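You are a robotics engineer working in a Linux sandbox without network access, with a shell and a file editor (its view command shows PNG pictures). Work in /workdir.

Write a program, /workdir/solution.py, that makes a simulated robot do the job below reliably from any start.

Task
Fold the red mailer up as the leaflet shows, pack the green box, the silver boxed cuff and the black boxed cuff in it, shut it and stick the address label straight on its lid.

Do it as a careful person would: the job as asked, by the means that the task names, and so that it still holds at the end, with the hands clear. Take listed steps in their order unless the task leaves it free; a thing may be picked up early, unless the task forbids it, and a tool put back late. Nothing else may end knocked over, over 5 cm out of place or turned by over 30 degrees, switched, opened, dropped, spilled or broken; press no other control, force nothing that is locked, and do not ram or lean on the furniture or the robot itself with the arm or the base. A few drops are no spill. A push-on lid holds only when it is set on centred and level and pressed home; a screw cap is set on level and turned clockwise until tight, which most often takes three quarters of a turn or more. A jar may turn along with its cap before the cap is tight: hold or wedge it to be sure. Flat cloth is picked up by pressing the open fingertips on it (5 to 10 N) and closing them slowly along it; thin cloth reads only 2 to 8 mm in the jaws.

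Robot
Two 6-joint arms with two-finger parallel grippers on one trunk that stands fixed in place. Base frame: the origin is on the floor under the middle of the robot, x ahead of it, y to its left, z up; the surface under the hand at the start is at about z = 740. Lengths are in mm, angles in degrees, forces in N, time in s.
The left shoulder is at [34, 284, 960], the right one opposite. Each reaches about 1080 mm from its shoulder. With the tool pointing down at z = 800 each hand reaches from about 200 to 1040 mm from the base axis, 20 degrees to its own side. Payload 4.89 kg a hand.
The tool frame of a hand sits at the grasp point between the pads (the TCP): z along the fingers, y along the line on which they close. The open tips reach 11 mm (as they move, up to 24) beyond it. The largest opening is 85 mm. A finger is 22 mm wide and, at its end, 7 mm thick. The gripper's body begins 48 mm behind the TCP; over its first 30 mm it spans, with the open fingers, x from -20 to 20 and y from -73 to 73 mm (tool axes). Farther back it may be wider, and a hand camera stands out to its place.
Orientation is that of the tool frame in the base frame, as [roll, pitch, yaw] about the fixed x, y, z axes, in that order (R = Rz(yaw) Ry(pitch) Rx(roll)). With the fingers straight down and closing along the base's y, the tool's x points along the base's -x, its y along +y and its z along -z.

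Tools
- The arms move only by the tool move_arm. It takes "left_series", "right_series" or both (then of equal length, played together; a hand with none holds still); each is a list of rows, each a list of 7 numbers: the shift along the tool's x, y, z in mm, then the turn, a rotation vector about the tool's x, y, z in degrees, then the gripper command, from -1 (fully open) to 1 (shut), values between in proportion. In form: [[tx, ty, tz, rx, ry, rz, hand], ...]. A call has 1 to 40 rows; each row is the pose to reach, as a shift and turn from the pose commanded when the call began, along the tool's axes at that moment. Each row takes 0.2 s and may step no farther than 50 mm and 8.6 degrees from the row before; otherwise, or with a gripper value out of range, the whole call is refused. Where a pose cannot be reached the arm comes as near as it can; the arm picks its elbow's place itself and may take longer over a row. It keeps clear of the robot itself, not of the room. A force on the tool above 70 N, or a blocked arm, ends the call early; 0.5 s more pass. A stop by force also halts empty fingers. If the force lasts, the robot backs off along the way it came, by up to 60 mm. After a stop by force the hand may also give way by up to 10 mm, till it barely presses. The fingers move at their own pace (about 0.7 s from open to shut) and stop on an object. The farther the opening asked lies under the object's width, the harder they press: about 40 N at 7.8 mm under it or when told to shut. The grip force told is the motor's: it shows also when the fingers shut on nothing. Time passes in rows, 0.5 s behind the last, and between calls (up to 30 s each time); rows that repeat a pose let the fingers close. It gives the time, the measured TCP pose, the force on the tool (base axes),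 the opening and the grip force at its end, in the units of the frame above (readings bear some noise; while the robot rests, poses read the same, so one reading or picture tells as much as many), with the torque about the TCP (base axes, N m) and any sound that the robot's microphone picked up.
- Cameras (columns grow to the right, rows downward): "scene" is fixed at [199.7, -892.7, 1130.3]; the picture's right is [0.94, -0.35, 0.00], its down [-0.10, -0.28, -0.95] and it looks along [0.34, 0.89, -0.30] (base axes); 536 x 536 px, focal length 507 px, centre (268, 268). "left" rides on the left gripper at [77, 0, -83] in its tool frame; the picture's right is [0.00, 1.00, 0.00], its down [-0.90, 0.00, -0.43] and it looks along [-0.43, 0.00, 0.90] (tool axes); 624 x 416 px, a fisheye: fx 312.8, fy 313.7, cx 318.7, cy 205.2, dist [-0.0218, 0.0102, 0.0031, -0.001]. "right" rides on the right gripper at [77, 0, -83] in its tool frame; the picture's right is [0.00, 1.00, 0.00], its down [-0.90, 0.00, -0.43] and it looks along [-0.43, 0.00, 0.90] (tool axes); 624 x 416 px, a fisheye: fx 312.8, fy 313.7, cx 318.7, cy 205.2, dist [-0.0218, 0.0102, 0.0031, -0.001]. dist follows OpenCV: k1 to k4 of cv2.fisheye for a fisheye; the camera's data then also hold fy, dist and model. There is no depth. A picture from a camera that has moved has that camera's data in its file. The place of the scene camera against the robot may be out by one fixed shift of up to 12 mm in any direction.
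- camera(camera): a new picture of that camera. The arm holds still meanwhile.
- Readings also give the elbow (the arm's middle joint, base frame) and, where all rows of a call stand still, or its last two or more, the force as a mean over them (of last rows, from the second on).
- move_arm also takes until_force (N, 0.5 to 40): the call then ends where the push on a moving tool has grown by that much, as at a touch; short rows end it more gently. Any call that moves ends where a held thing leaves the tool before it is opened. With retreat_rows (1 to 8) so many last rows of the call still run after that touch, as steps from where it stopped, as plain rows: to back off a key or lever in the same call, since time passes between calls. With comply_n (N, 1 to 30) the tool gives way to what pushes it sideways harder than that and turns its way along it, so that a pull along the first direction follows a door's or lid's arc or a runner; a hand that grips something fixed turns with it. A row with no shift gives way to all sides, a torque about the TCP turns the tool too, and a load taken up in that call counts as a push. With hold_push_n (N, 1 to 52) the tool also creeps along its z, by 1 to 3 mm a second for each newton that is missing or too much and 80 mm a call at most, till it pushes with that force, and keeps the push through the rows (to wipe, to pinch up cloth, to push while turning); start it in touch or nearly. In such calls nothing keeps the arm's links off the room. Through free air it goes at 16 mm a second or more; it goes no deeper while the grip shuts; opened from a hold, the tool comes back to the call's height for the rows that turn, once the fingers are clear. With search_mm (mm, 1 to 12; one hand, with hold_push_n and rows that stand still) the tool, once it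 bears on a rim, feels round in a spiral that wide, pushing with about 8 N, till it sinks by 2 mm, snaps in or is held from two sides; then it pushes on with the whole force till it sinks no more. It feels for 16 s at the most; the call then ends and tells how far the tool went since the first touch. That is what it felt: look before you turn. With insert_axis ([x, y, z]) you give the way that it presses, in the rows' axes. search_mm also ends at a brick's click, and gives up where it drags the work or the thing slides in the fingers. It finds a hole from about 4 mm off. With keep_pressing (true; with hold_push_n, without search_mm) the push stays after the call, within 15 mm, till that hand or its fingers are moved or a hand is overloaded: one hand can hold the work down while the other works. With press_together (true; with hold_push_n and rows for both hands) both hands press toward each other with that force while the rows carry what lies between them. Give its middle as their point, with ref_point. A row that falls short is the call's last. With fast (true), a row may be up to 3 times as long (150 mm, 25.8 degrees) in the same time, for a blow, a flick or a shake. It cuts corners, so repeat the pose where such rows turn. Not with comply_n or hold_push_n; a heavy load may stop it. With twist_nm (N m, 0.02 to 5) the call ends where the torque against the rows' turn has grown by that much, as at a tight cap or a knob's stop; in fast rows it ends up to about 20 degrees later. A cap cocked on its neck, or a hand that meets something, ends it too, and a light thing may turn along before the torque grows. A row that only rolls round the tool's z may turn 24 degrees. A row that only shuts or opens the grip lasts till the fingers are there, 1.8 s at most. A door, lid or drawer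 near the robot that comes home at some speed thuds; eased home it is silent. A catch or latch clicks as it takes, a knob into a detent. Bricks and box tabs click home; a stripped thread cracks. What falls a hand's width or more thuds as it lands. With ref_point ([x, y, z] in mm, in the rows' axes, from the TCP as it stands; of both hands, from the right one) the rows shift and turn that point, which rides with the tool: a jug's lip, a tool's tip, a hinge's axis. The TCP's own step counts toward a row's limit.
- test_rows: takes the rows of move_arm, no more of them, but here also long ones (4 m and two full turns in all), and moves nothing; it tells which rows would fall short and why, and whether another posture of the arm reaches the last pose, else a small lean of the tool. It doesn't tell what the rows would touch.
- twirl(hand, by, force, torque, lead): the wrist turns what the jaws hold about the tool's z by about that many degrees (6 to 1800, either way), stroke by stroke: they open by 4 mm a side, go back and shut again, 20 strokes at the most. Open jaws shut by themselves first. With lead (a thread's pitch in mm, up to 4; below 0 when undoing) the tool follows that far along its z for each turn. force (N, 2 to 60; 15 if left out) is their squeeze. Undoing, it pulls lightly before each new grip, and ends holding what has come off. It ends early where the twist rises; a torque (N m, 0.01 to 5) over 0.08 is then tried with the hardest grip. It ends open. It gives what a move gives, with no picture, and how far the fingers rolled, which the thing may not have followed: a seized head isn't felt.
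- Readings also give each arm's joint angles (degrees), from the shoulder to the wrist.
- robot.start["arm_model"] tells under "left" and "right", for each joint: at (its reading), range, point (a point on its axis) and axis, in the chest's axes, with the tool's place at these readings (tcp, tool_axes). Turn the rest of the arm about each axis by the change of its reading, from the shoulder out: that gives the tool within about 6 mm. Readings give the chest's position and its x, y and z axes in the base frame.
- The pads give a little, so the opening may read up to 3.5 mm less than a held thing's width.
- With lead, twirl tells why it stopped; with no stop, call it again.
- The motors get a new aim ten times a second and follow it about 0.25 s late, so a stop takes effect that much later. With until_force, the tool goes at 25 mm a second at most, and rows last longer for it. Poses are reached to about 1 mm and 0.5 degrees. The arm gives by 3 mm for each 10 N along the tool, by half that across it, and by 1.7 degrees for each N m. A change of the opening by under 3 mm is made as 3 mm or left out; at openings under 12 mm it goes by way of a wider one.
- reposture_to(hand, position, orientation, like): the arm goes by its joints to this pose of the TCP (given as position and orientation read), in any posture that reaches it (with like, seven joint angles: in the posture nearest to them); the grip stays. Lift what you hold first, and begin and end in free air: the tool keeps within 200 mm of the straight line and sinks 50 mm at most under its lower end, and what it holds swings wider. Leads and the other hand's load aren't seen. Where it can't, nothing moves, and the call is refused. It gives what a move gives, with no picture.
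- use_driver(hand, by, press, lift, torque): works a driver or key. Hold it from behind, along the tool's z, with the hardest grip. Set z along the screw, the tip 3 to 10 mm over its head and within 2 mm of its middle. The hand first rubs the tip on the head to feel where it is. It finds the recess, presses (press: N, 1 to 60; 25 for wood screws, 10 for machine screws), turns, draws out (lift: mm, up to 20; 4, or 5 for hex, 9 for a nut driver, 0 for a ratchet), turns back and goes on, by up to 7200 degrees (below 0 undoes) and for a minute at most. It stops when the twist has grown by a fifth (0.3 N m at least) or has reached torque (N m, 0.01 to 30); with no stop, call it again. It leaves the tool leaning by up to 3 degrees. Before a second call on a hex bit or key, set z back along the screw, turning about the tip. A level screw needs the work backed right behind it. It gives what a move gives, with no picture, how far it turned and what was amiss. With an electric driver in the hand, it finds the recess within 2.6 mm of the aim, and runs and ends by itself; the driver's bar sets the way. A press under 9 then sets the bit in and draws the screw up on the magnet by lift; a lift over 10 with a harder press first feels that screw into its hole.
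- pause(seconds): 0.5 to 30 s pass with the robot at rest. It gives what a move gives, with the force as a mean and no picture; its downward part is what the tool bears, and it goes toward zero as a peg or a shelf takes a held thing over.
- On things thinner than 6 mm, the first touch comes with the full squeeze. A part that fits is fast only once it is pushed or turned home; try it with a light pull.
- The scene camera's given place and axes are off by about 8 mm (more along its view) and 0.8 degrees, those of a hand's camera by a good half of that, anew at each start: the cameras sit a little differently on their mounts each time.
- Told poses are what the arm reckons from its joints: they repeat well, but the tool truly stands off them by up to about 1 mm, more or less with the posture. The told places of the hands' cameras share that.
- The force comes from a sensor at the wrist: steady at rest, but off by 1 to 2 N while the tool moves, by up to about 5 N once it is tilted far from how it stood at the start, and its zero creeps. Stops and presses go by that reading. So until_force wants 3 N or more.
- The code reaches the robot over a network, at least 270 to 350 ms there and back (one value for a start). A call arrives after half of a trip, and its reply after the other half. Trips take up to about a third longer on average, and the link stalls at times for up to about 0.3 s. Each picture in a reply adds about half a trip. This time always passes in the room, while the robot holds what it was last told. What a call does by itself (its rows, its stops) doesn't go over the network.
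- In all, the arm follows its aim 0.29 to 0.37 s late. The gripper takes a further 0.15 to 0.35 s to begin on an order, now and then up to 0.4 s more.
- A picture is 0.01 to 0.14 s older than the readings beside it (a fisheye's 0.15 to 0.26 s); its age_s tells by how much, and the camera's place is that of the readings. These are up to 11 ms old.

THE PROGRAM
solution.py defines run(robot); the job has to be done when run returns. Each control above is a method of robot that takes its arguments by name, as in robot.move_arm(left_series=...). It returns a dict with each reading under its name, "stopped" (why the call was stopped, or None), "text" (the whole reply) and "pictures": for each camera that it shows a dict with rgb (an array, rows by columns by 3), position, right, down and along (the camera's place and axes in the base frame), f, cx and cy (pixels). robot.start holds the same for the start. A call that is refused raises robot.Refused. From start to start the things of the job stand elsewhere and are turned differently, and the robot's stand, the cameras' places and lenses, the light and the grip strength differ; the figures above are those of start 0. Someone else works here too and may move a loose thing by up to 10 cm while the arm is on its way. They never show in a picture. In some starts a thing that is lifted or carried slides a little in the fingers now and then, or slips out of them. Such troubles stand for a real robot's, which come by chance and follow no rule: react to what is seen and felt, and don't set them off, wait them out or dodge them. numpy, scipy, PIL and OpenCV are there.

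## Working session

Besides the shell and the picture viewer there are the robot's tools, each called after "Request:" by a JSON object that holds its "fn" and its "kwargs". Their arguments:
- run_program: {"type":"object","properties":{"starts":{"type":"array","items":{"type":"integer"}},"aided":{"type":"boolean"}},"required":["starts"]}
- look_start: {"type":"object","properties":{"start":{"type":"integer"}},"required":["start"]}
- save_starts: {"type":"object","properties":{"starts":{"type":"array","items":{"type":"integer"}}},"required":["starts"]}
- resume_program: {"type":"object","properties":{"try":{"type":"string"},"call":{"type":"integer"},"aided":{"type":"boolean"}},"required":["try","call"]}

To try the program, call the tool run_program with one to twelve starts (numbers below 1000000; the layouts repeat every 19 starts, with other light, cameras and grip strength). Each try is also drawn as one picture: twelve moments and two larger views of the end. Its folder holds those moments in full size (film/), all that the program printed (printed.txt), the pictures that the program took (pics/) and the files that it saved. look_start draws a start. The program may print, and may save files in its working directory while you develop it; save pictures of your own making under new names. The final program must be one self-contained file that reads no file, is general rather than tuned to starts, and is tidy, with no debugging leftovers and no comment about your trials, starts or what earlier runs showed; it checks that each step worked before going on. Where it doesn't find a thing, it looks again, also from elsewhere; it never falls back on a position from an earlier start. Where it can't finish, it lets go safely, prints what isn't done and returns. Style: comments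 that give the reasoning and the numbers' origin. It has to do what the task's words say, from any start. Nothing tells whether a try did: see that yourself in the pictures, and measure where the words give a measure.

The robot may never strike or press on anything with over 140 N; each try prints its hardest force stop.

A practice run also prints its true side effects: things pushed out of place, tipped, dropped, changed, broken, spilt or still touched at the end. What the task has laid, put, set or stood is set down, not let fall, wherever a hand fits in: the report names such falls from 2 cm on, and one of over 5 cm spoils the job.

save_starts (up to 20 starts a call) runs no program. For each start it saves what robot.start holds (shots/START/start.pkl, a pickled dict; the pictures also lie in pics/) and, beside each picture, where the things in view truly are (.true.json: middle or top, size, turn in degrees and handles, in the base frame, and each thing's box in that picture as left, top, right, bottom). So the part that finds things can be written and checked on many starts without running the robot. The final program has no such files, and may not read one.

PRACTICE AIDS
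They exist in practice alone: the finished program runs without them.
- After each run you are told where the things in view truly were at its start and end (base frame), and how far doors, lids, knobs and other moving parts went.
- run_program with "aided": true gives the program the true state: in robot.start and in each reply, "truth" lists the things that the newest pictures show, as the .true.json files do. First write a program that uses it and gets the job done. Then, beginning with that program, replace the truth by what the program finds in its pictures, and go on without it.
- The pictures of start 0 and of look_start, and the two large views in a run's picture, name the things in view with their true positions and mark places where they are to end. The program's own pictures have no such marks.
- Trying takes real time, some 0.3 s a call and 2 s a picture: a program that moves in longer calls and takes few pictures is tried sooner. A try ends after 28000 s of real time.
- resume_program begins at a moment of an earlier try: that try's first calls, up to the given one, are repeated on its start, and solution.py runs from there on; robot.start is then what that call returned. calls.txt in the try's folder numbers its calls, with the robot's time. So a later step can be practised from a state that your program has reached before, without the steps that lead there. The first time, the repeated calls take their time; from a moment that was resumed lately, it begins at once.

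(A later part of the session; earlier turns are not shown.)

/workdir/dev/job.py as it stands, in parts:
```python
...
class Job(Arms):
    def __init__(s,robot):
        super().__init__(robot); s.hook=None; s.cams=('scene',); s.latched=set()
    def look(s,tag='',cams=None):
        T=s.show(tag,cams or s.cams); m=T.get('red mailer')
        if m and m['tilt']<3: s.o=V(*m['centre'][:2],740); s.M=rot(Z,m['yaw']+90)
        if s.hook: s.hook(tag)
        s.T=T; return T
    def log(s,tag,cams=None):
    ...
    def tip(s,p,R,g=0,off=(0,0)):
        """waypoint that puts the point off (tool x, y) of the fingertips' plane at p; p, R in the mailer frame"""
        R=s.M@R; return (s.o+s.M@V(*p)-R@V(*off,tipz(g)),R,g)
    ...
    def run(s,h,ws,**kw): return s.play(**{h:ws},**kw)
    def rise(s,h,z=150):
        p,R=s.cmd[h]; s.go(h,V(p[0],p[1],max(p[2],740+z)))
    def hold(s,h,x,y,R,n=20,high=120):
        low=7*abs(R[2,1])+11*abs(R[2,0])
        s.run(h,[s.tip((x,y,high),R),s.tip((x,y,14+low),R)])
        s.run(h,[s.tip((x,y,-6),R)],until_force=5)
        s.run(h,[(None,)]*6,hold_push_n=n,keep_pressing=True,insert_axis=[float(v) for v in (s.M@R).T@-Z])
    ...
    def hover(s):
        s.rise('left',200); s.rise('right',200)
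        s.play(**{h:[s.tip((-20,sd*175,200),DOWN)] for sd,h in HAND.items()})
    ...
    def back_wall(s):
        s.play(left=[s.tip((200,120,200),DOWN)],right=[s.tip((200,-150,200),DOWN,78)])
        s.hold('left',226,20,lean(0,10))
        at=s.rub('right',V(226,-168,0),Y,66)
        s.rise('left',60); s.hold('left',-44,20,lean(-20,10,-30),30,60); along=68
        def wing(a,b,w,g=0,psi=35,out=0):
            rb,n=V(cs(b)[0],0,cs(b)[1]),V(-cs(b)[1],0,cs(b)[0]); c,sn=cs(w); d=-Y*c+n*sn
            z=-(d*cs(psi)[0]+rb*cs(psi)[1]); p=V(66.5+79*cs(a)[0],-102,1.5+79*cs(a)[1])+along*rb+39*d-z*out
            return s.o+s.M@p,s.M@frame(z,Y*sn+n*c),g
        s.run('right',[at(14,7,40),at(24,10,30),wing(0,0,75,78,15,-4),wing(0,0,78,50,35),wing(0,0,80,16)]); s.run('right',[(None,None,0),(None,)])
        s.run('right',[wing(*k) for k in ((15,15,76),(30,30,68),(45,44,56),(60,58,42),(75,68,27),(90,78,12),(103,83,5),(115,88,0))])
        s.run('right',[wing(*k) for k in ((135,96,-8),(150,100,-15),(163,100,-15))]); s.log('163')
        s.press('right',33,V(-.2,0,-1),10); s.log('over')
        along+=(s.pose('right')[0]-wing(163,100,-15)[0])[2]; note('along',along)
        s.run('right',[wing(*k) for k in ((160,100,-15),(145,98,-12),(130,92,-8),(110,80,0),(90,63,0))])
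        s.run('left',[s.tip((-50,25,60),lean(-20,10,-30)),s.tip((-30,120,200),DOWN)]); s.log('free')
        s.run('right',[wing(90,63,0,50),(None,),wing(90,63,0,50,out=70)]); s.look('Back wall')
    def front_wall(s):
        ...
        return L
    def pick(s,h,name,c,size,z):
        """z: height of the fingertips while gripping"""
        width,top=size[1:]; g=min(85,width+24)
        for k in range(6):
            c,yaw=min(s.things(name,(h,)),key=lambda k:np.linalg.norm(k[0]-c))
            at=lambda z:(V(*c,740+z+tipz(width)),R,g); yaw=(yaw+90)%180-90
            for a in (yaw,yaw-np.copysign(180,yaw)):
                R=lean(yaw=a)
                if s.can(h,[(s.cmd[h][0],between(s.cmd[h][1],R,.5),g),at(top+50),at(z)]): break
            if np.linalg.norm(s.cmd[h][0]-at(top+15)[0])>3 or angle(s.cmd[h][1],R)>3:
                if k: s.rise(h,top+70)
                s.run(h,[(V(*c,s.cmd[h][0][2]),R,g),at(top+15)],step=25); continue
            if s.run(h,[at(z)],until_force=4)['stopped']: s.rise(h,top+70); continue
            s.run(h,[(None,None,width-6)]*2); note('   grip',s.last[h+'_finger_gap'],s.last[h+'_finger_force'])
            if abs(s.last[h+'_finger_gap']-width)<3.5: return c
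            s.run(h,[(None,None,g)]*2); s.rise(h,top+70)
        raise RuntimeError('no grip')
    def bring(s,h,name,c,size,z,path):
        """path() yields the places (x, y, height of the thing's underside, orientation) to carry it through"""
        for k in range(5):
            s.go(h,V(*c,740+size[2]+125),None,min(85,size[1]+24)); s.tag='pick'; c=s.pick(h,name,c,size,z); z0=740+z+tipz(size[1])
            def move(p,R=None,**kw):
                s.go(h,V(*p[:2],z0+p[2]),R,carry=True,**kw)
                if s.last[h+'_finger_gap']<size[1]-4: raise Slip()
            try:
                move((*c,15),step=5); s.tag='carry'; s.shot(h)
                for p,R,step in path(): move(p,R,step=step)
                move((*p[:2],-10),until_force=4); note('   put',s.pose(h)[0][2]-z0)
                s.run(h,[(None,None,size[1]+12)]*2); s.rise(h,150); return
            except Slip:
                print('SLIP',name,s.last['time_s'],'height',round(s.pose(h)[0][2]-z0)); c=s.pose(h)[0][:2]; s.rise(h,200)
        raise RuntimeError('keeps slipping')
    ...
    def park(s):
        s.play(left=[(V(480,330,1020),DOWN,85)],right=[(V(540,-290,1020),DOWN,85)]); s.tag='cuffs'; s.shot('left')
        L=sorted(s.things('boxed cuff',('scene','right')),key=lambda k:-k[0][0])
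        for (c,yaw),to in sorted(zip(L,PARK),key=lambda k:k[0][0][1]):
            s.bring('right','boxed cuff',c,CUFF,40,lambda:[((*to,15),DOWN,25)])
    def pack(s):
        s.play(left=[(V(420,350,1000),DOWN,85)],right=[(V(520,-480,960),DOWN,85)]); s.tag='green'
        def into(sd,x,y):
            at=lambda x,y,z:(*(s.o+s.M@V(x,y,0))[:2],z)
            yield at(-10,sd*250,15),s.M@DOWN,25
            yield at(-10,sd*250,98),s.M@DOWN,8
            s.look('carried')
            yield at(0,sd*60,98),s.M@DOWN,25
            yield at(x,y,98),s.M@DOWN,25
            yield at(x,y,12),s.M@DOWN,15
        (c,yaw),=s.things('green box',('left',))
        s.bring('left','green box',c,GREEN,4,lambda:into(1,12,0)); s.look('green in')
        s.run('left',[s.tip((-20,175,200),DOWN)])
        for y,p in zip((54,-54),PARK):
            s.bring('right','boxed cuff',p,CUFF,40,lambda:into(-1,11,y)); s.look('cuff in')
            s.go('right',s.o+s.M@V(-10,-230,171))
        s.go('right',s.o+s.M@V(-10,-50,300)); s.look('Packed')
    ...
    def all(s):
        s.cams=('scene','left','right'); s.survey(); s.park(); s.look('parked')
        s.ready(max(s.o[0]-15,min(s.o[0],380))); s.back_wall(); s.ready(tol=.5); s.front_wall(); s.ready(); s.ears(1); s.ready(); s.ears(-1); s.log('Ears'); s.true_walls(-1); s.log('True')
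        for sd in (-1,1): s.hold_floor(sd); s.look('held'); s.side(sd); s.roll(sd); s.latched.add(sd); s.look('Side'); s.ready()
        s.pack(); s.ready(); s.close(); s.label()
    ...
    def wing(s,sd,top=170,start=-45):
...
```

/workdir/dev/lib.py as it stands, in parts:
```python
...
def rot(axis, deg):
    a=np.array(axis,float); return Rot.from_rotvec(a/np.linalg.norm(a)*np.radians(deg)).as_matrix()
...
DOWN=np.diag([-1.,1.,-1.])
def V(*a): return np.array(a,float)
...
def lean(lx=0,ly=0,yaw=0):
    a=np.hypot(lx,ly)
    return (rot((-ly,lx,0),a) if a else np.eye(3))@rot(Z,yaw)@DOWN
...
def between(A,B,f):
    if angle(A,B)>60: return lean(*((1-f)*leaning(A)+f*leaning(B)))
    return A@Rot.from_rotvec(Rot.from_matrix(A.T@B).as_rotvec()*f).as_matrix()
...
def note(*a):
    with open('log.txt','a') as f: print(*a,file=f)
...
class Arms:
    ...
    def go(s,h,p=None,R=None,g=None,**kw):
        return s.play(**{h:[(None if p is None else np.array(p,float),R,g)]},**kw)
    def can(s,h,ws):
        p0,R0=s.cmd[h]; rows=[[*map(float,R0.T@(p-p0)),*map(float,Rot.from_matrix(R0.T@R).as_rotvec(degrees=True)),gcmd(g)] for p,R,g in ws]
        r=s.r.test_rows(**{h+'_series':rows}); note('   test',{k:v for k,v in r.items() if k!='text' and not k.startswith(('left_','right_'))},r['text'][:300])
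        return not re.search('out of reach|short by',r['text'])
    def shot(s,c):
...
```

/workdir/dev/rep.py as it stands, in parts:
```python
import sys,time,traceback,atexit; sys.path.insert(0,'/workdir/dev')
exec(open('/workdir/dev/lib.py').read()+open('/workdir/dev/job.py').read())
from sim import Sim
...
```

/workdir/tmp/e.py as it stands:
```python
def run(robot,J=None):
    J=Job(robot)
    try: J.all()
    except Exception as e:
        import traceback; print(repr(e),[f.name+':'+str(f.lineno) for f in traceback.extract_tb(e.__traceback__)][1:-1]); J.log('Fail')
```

Request:
{"fn": "run_program", "kwargs": {"starts": [1,9,12,6], "aided": true}}

```text
start 1: the program ran to its end; ended at 198 s after 135 calls; force stops 1, the hardest at 85 N; side effects: po mailer right side is still touched; po mailer left side is still touched; picture: runs/064_start1/film.png
truly, at the start (base frame, mm): red mailer middle [424.0, 39.0, 741.0], turned -77.0 degrees; green box middle [359.0, 463.0, 751.0], turned -70.0 degrees; red mailer inside top [428.0, 40.0, 743.0], turned -77.0 degrees; boxed cuff middle [636.0, -336.0, 774.0], turned 158.0 degrees; boxed cuff middle [782.0, -178.0, 774.0], turned 49.0 degrees; address label middle [703.0, 359.0, 815.0], turned -117.0 degrees; red mailer right back ear middle [558.0, -73.0, 741.0], turned to 0.0 degrees (shut 90.0, open 0.0); red mailer right lid wing middle [659.0, -41.0, 741.0], turned to 0.0 degrees (shut 90.0, open 0.0); red mailer right inner wall middle [478.0, -192.0, 741.0], turned to 0.0 degrees (shut 90.0, open 0.0); red mailer left lid wing middle [599.0, 216.0, 741.0], turned to 0.0 degrees (shut 90.0, open 0.0); red mailer left back ear middle [494.0, 200.0, 741.0], turned to 0.0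 degrees (shut 90.0, open 0.0); red mailer right wall top middle [469.0, -151.0, 741.0], turned to 0.0 degrees (shut 90.0, open 0.0); label feeder middle [732.0, 344.0, 777.0], turned -117.0 degrees; red mailer right outer wall middle [459.0, -110.0, 741.0], turned to -0.0 degrees (shut 90.0, open 0.0); red mailer left inner wall middle [370.0, 271.0, 741.0], turned to 0.0 degrees (shut 90.0, open 0.0); red mailer left wall top middle [380.0, 230.0, 741.0], turned to 0.0 degrees (shut 90.0, open 0.0)
truly, at the end (base frame, mm): red mailer middle [438.0, -167.0, 741.0], turned -93.0 degrees; green box middle [359.0, 463.0, 751.0], turned -70.0 degrees; red mailer inside top [442.0, -167.0, 743.0], turned -93.0 degrees; boxed cuff middle [541.0, -631.0, 774.0], turned -180.0 degrees; boxed cuff middle [691.0, -630.0, 774.0], turned 0.0 degrees; address label middle [703.0, 359.0, 815.0], turned -117.0 degrees; red mailer right outer wall middle [431.0, -320.0, 741.0], turned to -0.0 degrees (shut 90.0, open 0.0); red mailer left outer wall middle [445.0, -14.0, 741.0], turned to -0.0 degrees (shut 90.0, open 0.0); red mailer right wall top middle [430.0, -363.0, 742.0], turned to 0.7 degrees (shut 90.0, open 0.0); red mailer left wall top middle [447.0, 29.0, 742.0], turned to 0.2 degrees (shut 90.0, open 0.0); red mailer left inner wall middle [449.0, 71.0, 742.0], turned to 0.1 degrees (shut 90.0, open 0.0); red mailer right inner wall middle [428.0, -405.0, 742.0], turned to 0.2 degrees (shut 90.0, open 0.0); red mailer right back ear middle [522.0, -305.0, 777.0], turned to -38.4 degrees (shut 90.0, open 0.0); red mailer left front ear middle [340.0, -22.0, 742.0], turned to 0.1 degrees (shut 90.0, open 0.0); red mailer left back ear middle [534.0, -38.0, 777.0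], turned to -38.4 degrees (shut 90.0, open 0.0); red mailer right front ear middle [327.0, -303.0, 742.0], turned to 0.0 degrees (shut 90.0, open 0.0)
truly, parts that move: red mailer right back ear turns from 90 (shut) to 0 (open) degrees: 0 at the start, -78.8 to 0 on the way, -38.4 at the end; red mailer right lid wing turns from 90 (shut) to 0 (open) degrees: 0 at the start, -14 to 78.6 on the way, 1.1 at the end; red mailer right inner wall turns from 90 (shut) to 0 (open) degrees: 0 at the start, 0 to 0.2 on the way, 0.2 at the end; red mailer left lid wing turns from 90 (shut) to 0 (open) degrees: 0 at the start, 0 to 0 on the way, 0 at the end; red mailer left back ear turns from 90 (shut) to 0 (open) degrees: 0 at the start, -41.4 to 0.1 on the way, -38.4 at the end; red mailer right wall top turns from 90 (shut) to 0 (open) degrees: 0 at the start, -0.2 to 0.7 on the way, 0.7 at the end; red mailer right outer wall turns from 90 (shut) to 0 (open) degrees: -0 at the start, -0 to 0.4 on the way, -0 at the end; red mailer left inner wall turns from 90 (shut) to 0 (open) degrees: 0 at the start, 0 to 0.1 on the way, 0.1 at the end
Back wall 175.3 | ([413.0, -164.0, 742.0], -89.0, 0) lbe=-41 l=-30 rbe=-41 rlw=1 | F [ 0.   0.  -0.3] [-1.   1.4  0.5]
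RuntimeError('stopped in row 9 (right hand): the force on the tool passed its limit at 85 N (the readings are from after the stop); the commanded pose is now the measured one') ['all:358', 'ready:144']
Fail 195.9 | ([438.0, -167.0, 741.0], -93.0, 0) lbe=-38 rbe=-38 rwt=1 | F [-2.2 -0.3  3.5] [-3.7  0.7  8. ]

start 9: the program ran to its end; ended at 194 s after 138 calls; force stops 1, the hardest at 91 N; side effects: po mailer right side is still touched; picture: runs/064_start9/film.png
truly, at the start (base frame, mm): red mailer middle [384.0, -27.0, 741.0], turned -95.0 degrees; green box middle [304.0, 323.0, 751.0], turned -159.0 degrees; red mailer inside top [388.0, -28.0, 743.0], turned -95.0 degrees; boxed cuff middle [571.0, -386.0, 774.0], turned 15.0 degrees; boxed cuff middle [318.0, -380.0, 774.0], turned -151.0 degrees; address label middle [547.0, 261.0, 815.0], turned -72.0 degrees; label feeder middle [579.0, 270.0, 777.0], turned -72.0 degrees; red mailer left back ear middle [501.0, 103.0, 741.0], turned to 0.0 degrees (shut 90.0, open 0.0); red mailer left lid wing middle [606.0, 85.0, 741.0], turned to 0.0 degrees (shut 90.0, open 0.0); red mailer left inner wall middle [405.0, 210.0, 741.0], turned to 0.0 degrees (shut 90.0, open 0.0); red mailer left wall top middle [402.0, 168.0, 741.0], turned to 0.0 degrees (shut 90.0, open 0.0); red mailer left outer wall middle [398.0, 125.0, 741.0], turned to -0.0 degrees (shut 90.0, open 0.0); red mailer lid middle [593.0, -47.0, 741.0], turned to -0.0 degrees (shut 90.0, open 0.0); red mailer back wall middle [490.0, -37.0, 741.0], turned to -0.0 degrees (shut 90.0, open 0.0); red mailer right lid wing middle [582.0, -178.0, 741.0], turned to 0.0 degrees (shut 90.0, open 0.0); red mailer tuck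 flap middle [694.0, -56.0, 741.0], turned to -0.0 degrees (shut 90.0, open 0.0)
truly, at the end (base frame, mm): red mailer middle [399.0, -166.0, 741.0], turned -91.0 degrees; green box middle [304.0, 323.0, 751.0], turned -159.0 degrees; red mailer inside top [403.0, -166.0, 743.0], turned -91.0 degrees; boxed cuff middle [690.0, -631.0, 774.0], turned 0.0 degrees; boxed cuff middle [528.0, -631.0, 774.0], turned 0.0 degrees; address label middle [547.0, 261.0, 815.0], turned -72.0 degrees; red mailer right outer wall middle [395.0, -319.0, 741.0], turned to -0.0 degrees (shut 90.0, open 0.0); red mailer left outer wall middle [402.0, -13.0, 741.0], turned to -0.0 degrees (shut 90.0, open 0.0); red mailer right wall top middle [394.0, -361.0, 742.0], turned to 0.6 degrees (shut 90.0, open 0.0); red mailer left wall top middle [403.0, 30.0, 742.0], turned to 0.3 degrees (shut 90.0, open 0.0); red mailer left inner wall middle [404.0, 72.0, 742.0], turned to 0.1 degrees (shut 90.0, open 0.0); red mailer right inner wall middle [393.0, -404.0, 742.0], turned to 0.1 degrees (shut 90.0, open 0.0); red mailer right back ear middle [486.0, -301.0, 777.0], turned to -38.4 degrees (shut 90.0, open 0.0); red mailer left front ear middle [297.0, -23.0, 742.0], turned to 0.0 degrees (shut 90.0, open 0.0); red mailer right front ear middle [291.0, -303.0, 742.0], turned to 0.0 degrees (shut 90.0, open 0.0); red mailer left back ear middle [492.0, -34.0, 777.0], turned to -38.3 degrees (shut 90.0, open 0.0)
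truly, parts that move: red mailer left back ear turns from 90 (shut) to 0 (open) degrees: 0 at the start, -40.8 to 0 on the way, -38.3 at the end; red mailer left lid wing turns from 90 (shut) to 0 (open) degrees: 0 at the start, 0 to 0 on the way, 0 at the end; red mailer left inner wall turns from 90 (shut) to 0 (open) degrees: 0 at the start, 0 to 0.1 on the way, 0.1 at the end; red mailer left wall top turns from 90 (shut) to 0 (open) degrees: 0 at the start, 0 to 0.3 on the way, 0.3 at the end; red mailer left outer wall turns from 90 (shut) to 0 (open) degrees: -0 at the start, -0 to 0.4 on the way, -0 at the end; red mailer lid turns from 90 (shut) to 0 (open) degrees: -0 at the start, -59 to -0 on the way, -31.3 at the end; red mailer back wall turns from 90 (shut) to 0 (open) degrees: -0 at the start, -0 to 162.2 on the way, 93.6 at the end; red mailer right lid wing turns from 90 (shut) to 0 (open) degrees: 0 at the start, -11.3 to 78.5 on the way, 2.9 at the end
Back wall 173.6 | ([384.0, -164.0, 741.0], -90.0, 0) lbe=-41 l=-31 rbe=-41 rlw=3 | F [ 0.1 -0.8 -0.8] [-0.6 -1.2 -1.3]
RuntimeError('stopped in row 8 (right hand): the force on the tool passed its limit at 91 N (the readings are from after the stop); the commanded pose is now the measured one') ['all:358', 'ready:144']
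Fail 192.9 | ([399.0, -166.0, 741.0], -91.0, 0) lbe=-38 rbe=-38 rwt=1 | F [-0.4 -0.4  0. ] [-1.5  0.3  3.4]

start 12: the program ran to its end; ended at 718 s after 475 calls; force stops 0; side effects: none; picture: runs/064_start12/film.png
truly, at the start (base frame, mm): red mailer middle [475.0, 83.0, 741.0], turned -69.0 degrees; green box middle [483.0, 493.0, 751.0], turned -173.0 degrees; red mailer inside top [478.0, 84.0, 743.0], turned -69.0 degrees; boxed cuff middle [719.0, -143.0, 774.0], turned -84.0 degrees; boxed cuff middle [551.0, -240.0, 774.0], turned 25.0 degrees; address label middle [689.0, 390.0, 815.0], turned -84.0 degrees; label feeder middle [721.0, 394.0, 777.0], turned -84.0 degrees; red mailer left lid wing middle [622.0, 283.0, 741.0], turned to 0.0 degrees (shut 90.0, open 0.0); red mailer left back ear middle [521.0, 251.0, 741.0], turned to 0.0 degrees (shut 90.0, open 0.0); red mailer right outer wall middle [531.0, -60.0, 741.0], turned to -0.0 degrees (shut 90.0, open 0.0); red mailer right wall top middle [546.0, -100.0, 741.0], turned to 0.0 degrees (shut 90.0, open 0.0); red mailer right inner wall middle [562.0, -139.0, 741.0], turned to 0.0 degrees (shut 90.0, open 0.0); red mailer right back ear middle [624.0, -9.0, 741.0], turned to 0.0 degrees (shut 90.0, open 0.0); red mailer right front ear middle [429.0, -86.0, 741.0], turned to -0.0 degrees (shut 90.0, open 0.0); red mailer lid middle [671.0, 160.0, 741.0], turned to -0.0 degrees (shut 90.0, open 0.0); red mailer tuck flap middle [764.0, 197.0, 741.0], turned to -0.0 degrees (shut 90.0, open 0.0)
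truly, at the end (base frame, mm): red mailer middle [501.0, -171.0, 741.0], turned -90.0 degrees; green box middle [514.0, -172.0, 754.0], turned 180.0 degrees; boxed cuff middle [513.0, -117.0, 777.0], turned 0.0 degrees; boxed cuff middle [513.0, -226.0, 777.0], turned 0.0 degrees; address label middle [689.0, 390.0, 815.0], turned -84.0 degrees; red mailer right lid wing middle [587.0, -303.0, 883.0], turned to 3.2 degrees (shut 90.0, open 0.0); red mailer left lid wing middle [591.0, -39.0, 882.0], turned to 0.0 degrees (shut 90.0, open 0.0); red mailer left wall top middle [502.0, -61.0, 820.0], turned to 93.2 degrees (shut 90.0, open 0.0); red mailer right wall top middle [500.0, -281.0, 820.0], turned to 94.2 degrees (shut 90.0, open 0.0); red mailer left outer wall middle [502.0, -57.0, 781.0], turned to 89.7 degrees (shut 90.0, open 0.0); red mailer right outer wall middle [500.0, -284.0, 781.0], turned to 89.7 degrees (shut 90.0, open 0.0); red mailer left inner wall middle [502.0, -64.0, 781.0], turned to 86.3 degrees (shut 90.0, open 0.0); red mailer right inner wall middle [500.0, -277.0, 781.0], turned to 85.2 degrees (shut 90.0, open 0.0); red mailer right back ear middle [537.0, -281.0, 780.0], turned to 89.6 degrees (shut 90.0, open 0.0); red mailer left back ear middle [538.0, -61.0, 780.0], turned to 89.6 degrees (shut 90.0, open 0.0); red mailer lid middle [590.0, -171.0, 882.0], turned to -18.4 degrees (shut 90.0, open 0.0)
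truly, parts that move: red mailer left lid wing turns from 90 (shut) to 0 (open) degrees: 0 at the start, 0 to 0 on the way, 0 at the end; red mailer left back ear turns from 90 (shut) to 0 (open) degrees: 0 at the start, -40.9 to 165 on the way, 89.6 at the end; red mailer right outer wall turns from 90 (shut) to 0 (open) degrees: -0 at the start, -0 to 90.3 on the way, 89.7 at the end; red mailer right wall top turns from 90 (shut) to 0 (open) degrees: 0 at the start, -0.1 to 97 on the way, 94.2 at the end; red mailer right inner wall turns from 90 (shut) to 0 (open) degrees: 0 at the start, 0 to 107.5 on the way, 85.2 at the end; red mailer right back ear turns from 90 (shut) to 0 (open) degrees: 0 at the start, -78.8 to 160.2 on the way, 89.6 at the end; red mailer right front ear turns from 90 (shut) to 0 (open) degrees: -0 at the start, -78.8 to 164.7 on the way, 89.6 at the end; red mailer lid turns from 90 (shut) to 0 (open) degrees: -0 at the start, -59.2 to -0 on the way, -18.4 at the end
Back wall 181.6 | ([466.0, -161.0, 742.0], -89.0, 0) lbe=-41 l=-32 rbe=-41 rlw=3 | F [ 0.4 -0.1 -0.5] [-0.6  1.1 -1.6]
Front wall 289.9 | ([498.0, -170.0, 741.0], -91.0, 0) bw=82 fw=91 lbe=-38 lfe=-41 l=-30 rbe=-38 rfe=-41 rlw=3 | F [-0.2 -1.  -3.1] [-3.5 -0.4 34.9]
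Ears 398.4 | ([498.0, -170.0, 741.0], -91.0, 0) bw=71 fw=82 lbe=87 lfe=88 rbe=85 rfe=88 rlw=3 | F [-3.5  3.  28.8] [-0.3  0.6 -0.8]
True 417.8 | ([499.0, -170.0, 741.0], -90.0, 0) bw=88 fw=92 lbe=87 lfe=88 l=-17 rbe=85 rfe=88 | F [-4.1  4.3 30.7] [ 0.1 -0.1 -0.1]
Side 492.1 | ([500.0, -171.0, 741.0], -90.0, 0) bw=88 fw=90 lbe=87 lfe=88 rbe=90 rfe=90 riw=85 rlw=3 row=90 rwt=94 | F [-4.3  1.2 30.1] [ 0.5 -0.1 -0.2]
Side 578.7 | ([501.0, -171.0, 741.0], -90.0, 0) bw=89 fw=90 lbe=90 lfe=90 liw=86 low=90 lwt=93 l=-18 riw=85 rlw=3 row=90 rwt=94 | F [ 0.7  0.4 -0.1] [-5.3  0.  29.2]
Packed 709.3 | ([501.0, -171.0, 741.0], -90.0, 0) fw=90 lfe=90 liw=86 low=90 lwt=93 l=-18 riw=85 rlw=3 rwt=94 tf=1 | F [ 0.8 -0.4 -0.2] [ 1.1 -0.2 -0.4]
KeyError('back wall') ['all:360', 'close:322']
Fail 714.8 | ([501.0, -171.0, 741.0], -90.0, 0) lbe=90 liw=86 low=90 lwt=93 l=-18 rbe=90 riw=85 rlw=3 row=90 rwt=94 | F [ 0.7 -0.1 -0.5] [ 0.2  0.9 -0.1]

start 6: the program ran to its end; ended at 101 s after 71 calls; force stops 1, the hardest at 70 N; side effects: po mailer right inner is still touched; picture: runs/064_start6/film.png
truly, at the start (base frame, mm): red mailer middle [340.0, 24.0, 741.0], turned -101.0 degrees; green box middle [358.0, 446.0, 751.0], turned -142.0 degrees; red mailer inside top [344.0, 23.0, 743.0], turned -101.0 degrees; boxed cuff middle [720.0, -99.0, 774.0], turned -102.0 degrees; boxed cuff middle [538.0, -266.0, 774.0], turned -115.0 degrees; address label middle [562.0, 357.0, 815.0], turned -81.0 degrees; label feeder middle [594.0, 362.0, 777.0], turned -81.0 degrees; red mailer right lid wing middle [523.0, -145.0, 741.0], turned to 0.0 degrees (shut 90.0, open 0.0); red mailer right back ear middle [417.0, -133.0, 741.0], turned to 0.0 degrees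 (shut 90.0, open 0.0); red mailer lid middle [547.0, -15.0, 741.0], turned to -0.0 degrees (shut 90.0, open 0.0); red mailer tuck flap middle [646.0, -34.0, 741.0], turned to -0.0 degrees (shut 90.0, open 0.0); red mailer back wall middle [445.0, 4.0, 741.0], turned to -0.0 degrees (shut 90.0, open 0.0); red mailer right outer wall middle [312.0, -126.0, 741.0], turned to -0.0 degrees (shut 90.0, open 0.0); red mailer right wall top middle [304.0, -168.0, 741.0], turned to 0.0 degrees (shut 90.0, open 0.0); red mailer right inner wall middle [296.0, -210.0, 741.0], turned to 0.0 degrees (shut 90.0, open 0.0); red mailer left inner wall middle [385.0, 258.0, 741.0], turned to 0.0 degrees (shut 90.0, open 0.0)
truly, at the end (base frame, mm): red mailer middle [346.0, -118.0, 742.0], turned -90.0 degrees; red mailer inside top [350.0, -118.0, 743.0], turned -90.0 degrees; boxed cuff middle [689.0, -630.0, 774.0], turned -180.0 degrees; boxed cuff middle [540.0, -630.0, 774.0], turned 180.0 degrees; address label middle [562.0, 357.0, 815.0], turned -81.0 degrees; red mailer right wall top middle [345.0, -313.0, 742.0], turned to -0.3 degrees (shut 90.0, open 0.0); red mailer left outer wall middle [347.0, 35.0, 741.0], turned to -0.0 degrees (shut 90.0, open 0.0); red mailer right inner wall middle [345.0, -356.0, 741.0], turned to 0.3 degrees (shut 90.0, open 0.0); red mailer right outer wall middle [345.0, -271.0, 742.0], turned to 0.0 degrees (shut 90.0, open 0.0); red mailer left wall top middle [347.0, 78.0, 742.0], turned to 0.2 degrees (shut 90.0, open 0.0); red mailer left front ear middle [242.0, 23.0, 742.0], turned to 0.1 degrees (shut 90.0, open 0.0); red mailer left inner wall middle [347.0, 121.0, 742.0], turned to 0.1 degrees (shut 90.0, open 0.0); red mailer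 right front ear middle [241.0, -257.0, 742.0], turned to 0.0 degrees (shut 90.0, open 0.0); red mailer left back ear middle [451.0, 22.0, 742.0], turned to 0.1 degrees (shut 90.0, open 0.0); red mailer right back ear middle [450.0, -258.0, 742.0], turned to 0.0 degrees (shut 90.0, open 0.0); red mailer front wall middle [240.0, -117.0, 742.0], turned to 0.0 degrees (shut 90.0, open 0.0)
truly, parts that move: red mailer right lid wing turns from 90 (shut) to 0 (open) degrees: 0 at the start, 0 to 0 on the way, 0 at the end; red mailer right back ear turns from 90 (shut) to 0 (open) degrees: 0 at the start, 0 to 0 on the way, 0 at the end; red mailer lid turns from 90 (shut) to 0 (open) degrees: -0 at the start, -0 to -0 on the way, -0 at the end; red mailer tuck flap turns from 90 (shut) to 0 (open) degrees: -0 at the start, -0 to -0 on the way, -0 at the end; red mailer back wall turns from 90 (shut) to 0 (open) degrees: -0 at the start, -0 to -0 on the way, -0 at the end; red mailer right outer wall turns from 90 (shut) to 0 (open) degrees: -0 at the start, -0 to -0 on the way, 0 at the end; red mailer right wall top turns from 90 (shut) to 0 (open) degrees: 0 at the start, -0.3 to 0.3 on the way, -0.3 at the end; red mailer right inner wall turns from 90 (shut) to 0 (open) degrees: 0 at the start, 0 to 0.3 on the way, 0.3 at the end
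RuntimeError('stopped in row 22 (right hand): the force on the tool passed its limit at 70 N (the readings are from after the stop); the commanded pose is now the measured one') ['all:358', 'ready:144']
Fail 99.5 | ([346.0, -118.0, 742.0], -90.0, 0)  | F [-0.1 -1.8  0.8] [-0.5  2.1  4.1]
```

```bash
cd /workdir/runs && for s in 1 9 12 6; do echo "== $s"; grep -B3 -A0 -E "left n=.*\['hold_push_n'\]|right n=.*\['hold_push_n'\]" 064_start$s/log.txt | grep -v "^--" | cut -c1-170; done; grep -m3 -A1 "test" 064_start9/log.txt | cut -c1-700
```

```text
== 1
drag 86.4 | ([424.0, 39.0, 741.0], -77.0, 0)  | F [ 0.1 -0.1 -0.1] [0.3 0.  0.1]
  t=89.8 left n=1 err=[ 0.5  0.2 10.1] F=[0.  0.1 0.9] gap=0.0/31 ['until_force'] stopped in row 1 (left hand): the force on the tool changed by as much 
  t=91.7 right n=1 err=[-0.4  0.1  9.6] F=[0.6 0.4 0.7] gap=0.0/30 ['until_force'] stopped in row 1 (right hand): the force on the tool changed by as muc 
  t=97.3 left n=23 err=[-0.2 -0.1  1.5] F=[-0.9  2.4  6.7] gap=0.0/31 ['hold_push_n']  
  t=97.3 right n=23 err=[-0.1  0.9  1.4] F=[1.5 3.9 8.2] gap=0.0/31 ['hold_push_n']  
drag 107.0 | ([420.0, -133.0, 742.0], -85.0, 0)  | F [ 0.1 -0.3  0.1] [-0.3 -0.1 -0.1]
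  t=110.3 left n=1 err=[ 0.7  0.  10.3] F=[-0.1 -0.1  0.7] gap=0.0/31 ['until_force'] stopped in row 1 (left hand): the force on the tool changed by as much 
  t=112.2 right n=1 err=[0.2 0.  9.5] F=[0.5 0.3 0.9] gap=0.0/31 ['until_force'] stopped in row 1 (right hand): the force on the tool changed by as muc 
  t=115.0 left n=9 err=[-0.2  1.   1.3] F=[-0.6  3.5  7.1] gap=0.0/31 ['hold_push_n']  
  t=115.0 right n=9 err=[0.8 1.5 1.4] F=[2.1 2.6 7.2] gap=0.0/31 ['hold_push_n']  
drag 188.0 | ([413.0, -164.0, 742.0], -89.0, 0) lbe=-41 rbe=-41 | F [ 0.1 -0.5 -0.2] [ 0.2 -0.1  0.3]
  t=191.4 left n=1 err=[-0.7  1.1 10.2] F=[ 0.2 -0.6  0.9] gap=0.0/31 ['until_force'] stopped in row 1 (left hand): the force on the tool changed by as much 
  t=193.3 right n=1 err=[-0.5  0.7  9.5] F=[ 0.4 -0.1  1.1] gap=0.0/31 ['until_force'] stopped in row 1 (right hand): the force on the tool changed by as muc 
  t=195.9 left n=13 err=[-54.9   2.1   1.4] F=[-2.2 -0.3  3.5] gap=0.0/31 ['hold_push_n'] stopped in row 9 (right hand): the force on the tool passed its limit  
  t=195.9 right n=13 err=[-51.    3.9   1.4] F=[-3.7  0.7  8. ] gap=0.0/31 ['hold_push_n'] stopped in row 9 (right hand): the force on the tool passed its limit  
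== 9
drag 85.2 | ([384.0, -27.0, 741.0], -95.0, 0)  | F [-0.3 -0.4 -0.2] [0.4 0.5 0.1]
  t=88.6 left n=1 err=[ 0.7 -0.1  9.7] F=[-0.5 -1.   0.1] gap=0.0/14 ['until_force'] stopped in row 1 (left hand): the force on the tool changed by as much 
  t=90.5 right n=1 err=[0.6 1.  9.5] F=[0.6 0.5 0.8] gap=0.0/14 ['until_force'] stopped in row 1 (right hand): the force on the tool changed by as muc 
  t=94.9 left n=17 err=[-0.1  0.8  0.9] F=[-0.1  4.2  7.1] gap=0.0/15 ['hold_push_n']  
  t=94.9 right n=17 err=[-0.4 -0.3  1.3] F=[0.  1.8 6.9] gap=0.0/14 ['hold_push_n']  
drag 104.4 | ([384.0, -142.0, 742.0], -89.0, 0)  | F [ 0.  -0.1  0.3] [ 0.3  0.5 -0.5]
  t=107.6 left n=1 err=[-0.1 -0.4  9.5] F=[ 0.4 -0.9  0.8] gap=0.0/14 ['until_force'] stopped in row 1 (left hand): the force on the tool changed by as much 
  t=109.5 right n=1 err=[-0.5  0.7  9.4] F=[0.  0.8 0.6] gap=0.0/14 ['until_force'] stopped in row 1 (right hand): the force on the tool changed by as muc 
  t=112.0 left n=8 err=[0.3 0.5 1.1] F=[-0.7  4.4  7.8] gap=0.0/14 ['hold_push_n']  
  t=112.0 right n=8 err=[0.4 0.8 1.4] F=[1.5 3.9 8.3] gap=0.0/14 ['hold_push_n']  
drag 185.4 | ([384.0, -164.0, 741.0], -90.0, 0) lbe=-41 rbe=-41 | F [ 0.2 -0.4  0.1] [-0.2  0.3  0.1]
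  t=188.7 left n=1 err=[0.2 0.  9.7] F=[0.3 0.  1. ] gap=0.0/14 ['until_force'] stopped in row 1 (left hand): the force on the tool changed by as much 
  t=190.6 right n=1 err=[0.  0.5 9.5] F=[ 0.5  0.6 -0.1] gap=0.0/14 ['until_force'] stopped in row 1 (right hand): the force on the tool changed by as muc 
  t=192.9 left n=15 err=[-99.9   5.3   1.4] F=[-0.4 -0.4  0. ] gap=0.0/14 ['hold_push_n'] stopped in row 8 (right hand): the force on the tool passed its limit  
  t=192.9 right n=15 err=[-98.3   5.1   1.6] F=[-1.5  0.3  3.4] gap=0.0/14 ['hold_push_n'] stopped in row 8 (right hand): the force on the tool passed its limit  
== 12
drag 88.5 | ([475.0, 83.0, 741.0], -69.0, 0)  | F [0.  0.8 0.2] [ 0.2 -0.2  0.4]
  t=92.0 left n=1 err=[ 0.3 -1.5  9.6] F=[1.  0.4 0. ] gap=0.0/13 ['until_force'] stopped in row 1 (left hand): the force on the tool changed by as much 
  t=94.0 right n=1 err=[0.1 0.2 9.1] F=[ 0.7 -0.2  0.7] gap=0.0/13 ['until_force'] stopped in row 1 (right hand): the force on the tool changed by as muc 
  t=100.4 left n=27 err=[0.  0.3 1.5] F=[-0.2  3.4  6.8] gap=0.0/13 ['hold_push_n']  
  t=100.4 right n=27 err=[0.1 1.1 1.5] F=[2. 4. 8.] gap=0.0/13 ['hold_push_n']  
drag 110.2 | ([475.0, -127.0, 742.0], -83.0, 0)  | F [ 0.6  0.  -0.2] [0.2 0.1 0.1]
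  t=113.7 left n=1 err=[0.8 0.7 9.8] F=[ 0.1 -0.5  1.7] gap=0.0/13 ['until_force'] stopped in row 1 (left hand): the force on the tool changed by as much 
  t=115.6 right n=1 err=[ 0.6 -0.8  9.2] F=[-0.1 -0.3 -0.1] gap=0.0/13 ['until_force'] stopped in row 1 (right hand): the force on the tool changed by as muc 
  t=118.6 left n=10 err=[0.1 0.5 1. ] F=[-0.7  3.4  7.5] gap=0.0/13 ['hold_push_n']  
  t=118.6 right n=10 err=[0.7 1.  1.5] F=[2.5 2.6 7.7] gap=0.0/14 ['hold_push_n']  
drag 193.8 | ([466.0, -161.0, 742.0], -89.0, 0) lbe=-41 rbe=-41 | F [ 0.4 -0.4  0.2] [0.  0.4 0.3]
  t=197.2 left n=1 err=[ 0.8 -0.4  9.7] F=[ 0.1 -0.1  1. ] gap=0.0/14 ['until_force'] stopped in row 1 (left hand): the force on the tool changed by as much 
  t=199.2 right n=1 err=[-0.1  0.3  9.2] F=[0.5 0.2 0.9] gap=0.0/13 ['until_force'] stopped in row 1 (right hand): the force on the tool changed by as muc 
  t=201.8 left n=8 err=[-0.8 -0.1  1.3] F=[-2.8  2.3  7.5] gap=0.0/13 ['hold_push_n']  
  t=201.8 right n=8 err=[-0.9 -0.4  1.4] F=[-3.3  0.8  7.9] gap=0.0/13 ['hold_push_n']  
drag 211.8 | ([487.0, -168.0, 742.0], -91.0, 0) lbe=-38 rbe=-38 | F [ 0.5  0.  -0.5] [ 0.6 -0.1  0.1]
  t=215.3 left n=1 err=[ 0.4 -0.   9.7] F=[0.8 0.3 0.3] gap=0.0/13 ['until_force'] stopped in row 1 (left hand): the force on the tool changed by as much 
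  t=217.3 right n=1 err=[-0.2  0.5  9. ] F=[ 0.4 -0.3  1.4] gap=0.0/13 ['until_force'] stopped in row 1 (right hand): the force on the tool changed by as muc 
  t=219.8 left n=7 err=[-1.5 -0.2  1.2] F=[-3.3  1.5  6.9] gap=0.0/13 ['hold_push_n']  
  t=219.8 right n=7 err=[-0.4  0.   1.6] F=[-4.  -0.8  9.8] gap=0.0/13 ['hold_push_n']  
== 6
drag 89.2 | ([340.0, 24.0, 741.0], -101.0, 0)  | F [ 0.1 -0.8  0.3] [ 0.  -0.1  0.4]
  t=92.5 left n=1 err=[-0.5  0.1  9.9] F=[-1.2  0.5  1.1] gap=0.0/30 ['until_force'] stopped in row 1 (left hand): the force on the tool changed by as much 
  t=94.3 right n=1 err=[-0.3  1.3  9.8] F=[0.8 0.1 1.4] gap=0.0/30 ['until_force'] stopped in row 1 (right hand): the force on the tool changed by as muc 
  t=99.5 left n=22 err=[ 1.4 13.1  1.5] F=[-0.1 -1.8  0.8] gap=0.0/29 ['hold_push_n'] stopped in row 22 (right hand): the force on the tool passed its limit 
  t=99.5 right n=22 err=[-1.7 13.7  1.5] F=[-0.5  2.1  4.1] gap=0.0/30 ['hold_push_n'] stopped in row 22 (right hand): the force on the tool passed its limit 
   test {'stopped': None, 'every row is in reach': '', 'truth': [{'name': 'red mailer', 'centre': [384.0, -27.0, 741.0], 'size': [226.0, 133.0, 3.0], 'yaw': -95.0, 'tilt': 0, 'foot_top_z': [740.0, 743.0]}, {'name': 'green box', 'centre': [304.0, 323.0, 751.0], 'size': [55.0, 40.0, 22.0], 'yaw': -159.0, 'tilt': 0, 'foot_top_z': [740.0, 762.0]}, {'name': 'red mailer inside', 'top': [388.0, -28.0, 743.0], 'size': [182.0, 106.0], 'yaw': -95.0}, {'name': 'boxed cuff', 'centre': [571.0, -386.0, 774.0], 'size': [84.0, 58.0, 68.0], 'yaw': 15.0, 'tilt': 0, 'foot_top_z': [740.0, 807.0]}, {'name': 'boxed cuff', 'centre': [318.0, -380.0, 774.0], 'size': [84.0, 58.0, 68.0], 'yaw': -151.0, 'tilt': 0, 'foo
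  t=30.3 right n=6 err=[-0.2 -0.1  0.1] F=[-0.1  0.5  0.4] gap=82.1/0   
   test {'stopped': None, 'every row is in reach': '', 'truth': [{'name': 'red mailer', 'centre': [384.0, -27.0, 741.0], 'size': [226.0, 133.0, 3.0], 'yaw': -95.0, 'tilt': 0, 'foot_top_z': [740.0, 743.0]}, {'name': 'green box', 'centre': [304.0, 323.0, 751.0], 'size': [55.0, 40.0, 22.0], 'yaw': -159.0, 'tilt': 0, 'foot_top_z': [740.0, 762.0]}, {'name': 'red mailer inside', 'top': [388.0, -28.0, 743.0], 'size': [182.0, 106.0], 'yaw': -95.0}, {'name': 'boxed cuff', 'centre': [571.0, -386.0, 774.0], 'size': [84.0, 58.0, 68.0], 'yaw': 15.0, 'tilt': 0, 'foot_top_z': [740.0, 807.0]}, {'name': 'boxed cuff', 'centre': [318.0, -380.0, 774.0], 'size': [84.0, 58.0, 68.0], 'yaw': -151.0, 'tilt': 0, 'foo
  t=33.7 right n=2 err=[-0.3 -0.2  0. ] F=[-0.1  0.6  0.3] gap=82.1/0 ['until_force']  
--
   test {'stopped': None, 'right hand would fall short': "row 3 (row 3: the arm would meet the robot's body; short by 5.0 mm and 0.0 degrees; no clear posture reaches the last pose from here; it does with the tool turned by [-14.0, 4.0, 0.0] degrees about the base axes)", 'truth': [{'name': 'red mailer', 'centre': [384.0, -27.0, 741.0], 'size': [226.0, 133.0, 3.0], 'yaw': -95.0, 'tilt': 0, 'foot_top_z': [740.0, 743.0]}, {'name': 'green box', 'centre': [304.0, 323.0, 751.0], 'size': [55.0, 40.0, 22.0], 'yaw': -159.0, 'tilt': 0, 'foot_top_z': [740.0, 762.0]}, {'name': 'red mailer inside', 'top': [388.0, -28.0, 743.0], 'size': [182.0, 106.0], 'yaw': -95.0}, {'name': 'boxed cuff', 'centre': [690
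   test {'stopped': None, 'right hand would fall short': "row 3 (row 3: the arm would meet the robot's body; short by 5.0 mm and 0.0 degrees; no clear posture reaches the last pose from here; it does with the tool turned by [13.0, 7.0, 0.0] degrees about the base axes)", 'truth': [{'name': 'red mailer', 'centre': [384.0, -27.0, 741.0], 'size': [226.0, 133.0, 3.0], 'yaw': -95.0, 'tilt': 0, 'foot_top_z': [740.0, 743.0]}, {'name': 'green box', 'centre': [304.0, 323.0, 751.0], 'size': [55.0, 40.0, 22.0], 'yaw': -159.0, 'tilt': 0, 'foot_top_z': [740.0, 762.0]}, {'name': 'red mailer inside', 'top': [388.0, -28.0, 743.0], 'size': [182.0, 106.0], 'yaw': -95.0}, {'name': 'boxed cuff', 'centre': [690.
```

```bash
cd /workdir && cat > dev/ed.py <<'E'
import re
class Ed:
    def __init__(s,f): s.f=f; s.t=open(f).read()
    def sub(s,a,b):
        assert s.t.count(a)==1,(a,s.t.count(a)); s.t=s.t.replace(a,b); s.save()
    def method(s,name,text):
        m=re.search(r'    def '+name+r'\(.*?(?=\n    def |\n\S|\Z)',s.t,re.S); s.t=s.t[:m.start()]+text.strip('\n')+s.t[m.end():]; s.save()
    def save(s): open(s.f,'w').write(s.t)
E
python - <<'E'
import sys; sys.path.insert(0,'/workdir/dev')
from ed import Ed
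L=Ed('dev/lib.py')
L.sub("""note('   test',{k:v for k,v in r.items() if k!='text' and not k.startswith(('left_','right_'))},r['text'][:300])
        return not re.search('out of reach|short by',r['text'])""","""note('   test',r['text'][:200])
        return 'every row is in reach' in r['text']""")
J=Ed('dev/job.py')
J.method('ready','''
    def shift(s,h,x,y=YC):
        p,R=s.cmd[h]; goal=V(x,y,740); D=rot(Z,YAW)@s.M.T; s.go(h,goal+D@(p-s.o),D@R,step=20,turn=3); s.o,s.M=goal,rot(Z,YAW)
    def ready(s,tol=1,tag='ready'):
        for k in range(4):
            s.hover(); s.look(tag); yaw=np.degrees(np.arctan2(s.M[1,0],s.M[0,0]))
            if np.linalg.norm(s.o-V(XC,YC,740))<10*tol and abs(yaw-YAW)<2.5*tol: return
            print('recentre',s.o,yaw)
            at=lambda z,g=40:s.tip((-66.5,-35,z),lean(0,0,90),g); o=s.o
            s.run('right',[at(180),at(95)]); s.look('drag')
            if np.linalg.norm(s.o-o)>5 or s.run('right',[at(54)],until_force=4)['stopped']: continue
            s.run('right',[at(54,16),at(54,0),(None,)],step=3); s.shift('right',XC); s.run('right',[at(54),(None,)])
        raise RuntimeError('not in place')
    def push_back(s):
        R=lean(-20); at=lambda x,z:s.tip((x,0,z),R,80,(-11*np.sign(R[0,0])*-1,0))
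        s.run('left',[at(40,120),at(50,9),at(64,9)]); s.shift('left',max(XC,s.o[0]+5),s.o[1]); s.run('left',[at(45,12),at(20,120)])
''')
J.sub("""s.run('right',[(None,None,0),(None,)])
        s.run('right',[wing(*k) for k in ((15""","""s.run('right',[(None,None,0),(None,)])
        s.rise('left',60); s.run('left',[s.tip((-20,120,200),DOWN)]); s.look('pinched'); s.shift('right',max(s.o[0]-15,min(s.o[0],380)),YC-5); s.look('Squared'); s.hold('left',-44,20,lean(-20,10,-30),30)
        s.run('right',[wing(*k) for k in ((15""")
J.sub("s.look('Back wall')","s.run('right',[s.tip((-20,-230,200),DOWN)]); s.look('Back wall'); s.push_back(); s.hover(); s.look('Pushed')")
J.sub("s.ready(max(s.o[0]-15,min(s.o[0],380))); s.back_wall(); s.ready(tol=.5); s.front_wall(); s.ready();","s.back_wall(); s.front_wall(); s.ready(.5);")
J.sub("""            for a in (yaw,yaw-np.copysign(180,yaw)):
                R=lean(yaw=a)
                if s.can(h,[(s.cmd[h][0],between(s.cmd[h][1],R,.5),g),at(top+50),at(z)]): break
""","""            for z,a in [(z,a) for z in zs for a in (yaw,yaw-np.copysign(180,yaw))]:
                R=lean(yaw=a)
                if s.can(h,[(s.cmd[h][0],between(s.cmd[h][1],R,.5),g),at(top+50),at(z-2)]): break
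            else: raise RuntimeError('out of reach')
""")
J.sub("def pick(s,h,name,c,size,z):","def pick(s,h,name,c,size,zs):")
J.sub("<3.5: return c","<3.5: return c,z")
J.sub("def bring(s,h,name,c,size,z,path):","def bring(s,h,name,c,size,zs,path):")
J.sub("c=s.pick(h,name,c,size,z);","c,z=s.pick(h,name,c,size,zs);")
J.t=J.t.replace("CUFF,40,","CUFF,(40,52),").replace("GREEN,4,","GREEN,(4,10),")
J.sub("s.T=T; return T","s.T.update(T); return s.T")
J.sub("s.latched=set()","s.latched=set(); s.T={}")
E
grep -n "def push_back" -A3 dev/job.py; cat > tmp/t.py <<'E'
exec(open('/workdir/dev/lib.py').read())
R=lean(-20); print(R)
E
python tmp/t.py
```

```text
47:    def push_back(s):
48-        R=lean(-20); at=lambda x,z:s.tip((x,0,z),R,80,(-11*np.sign(R[0,0])*-1,0))
49-        s.run('left',[at(40,120),at(50,9),at(64,9)]); s.shift('left',max(XC,s.o[0]+5),s.o[1]); s.run('left',[at(45,12),at(20,120)])
50-    def rub(s,h,E,u,r,cam=-X,pre=4,top=45,n=3,shrink=1.5,g=78):
[[-0.9  0.   0.3]
 [ 0.   1.   0. ]
 [-0.3  0.  -0.9]]
```

```bash
cd /workdir && python - <<'E'
import sys; sys.path.insert(0,'/workdir/dev')
from ed import Ed
J=Ed('dev/job.py')
J.sub("(-11*np.sign(R[0,0])*-1,0)","(-11,0)")
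J.sub("at(50,9),at(64,9)]","at(50,14),at(66.5,14)]")
J.sub("at(45,12)","at(45,16)")
E
cat dev/lib.py dev/job.py tmp/e.py > solution.py
```

```text
(no output)
```

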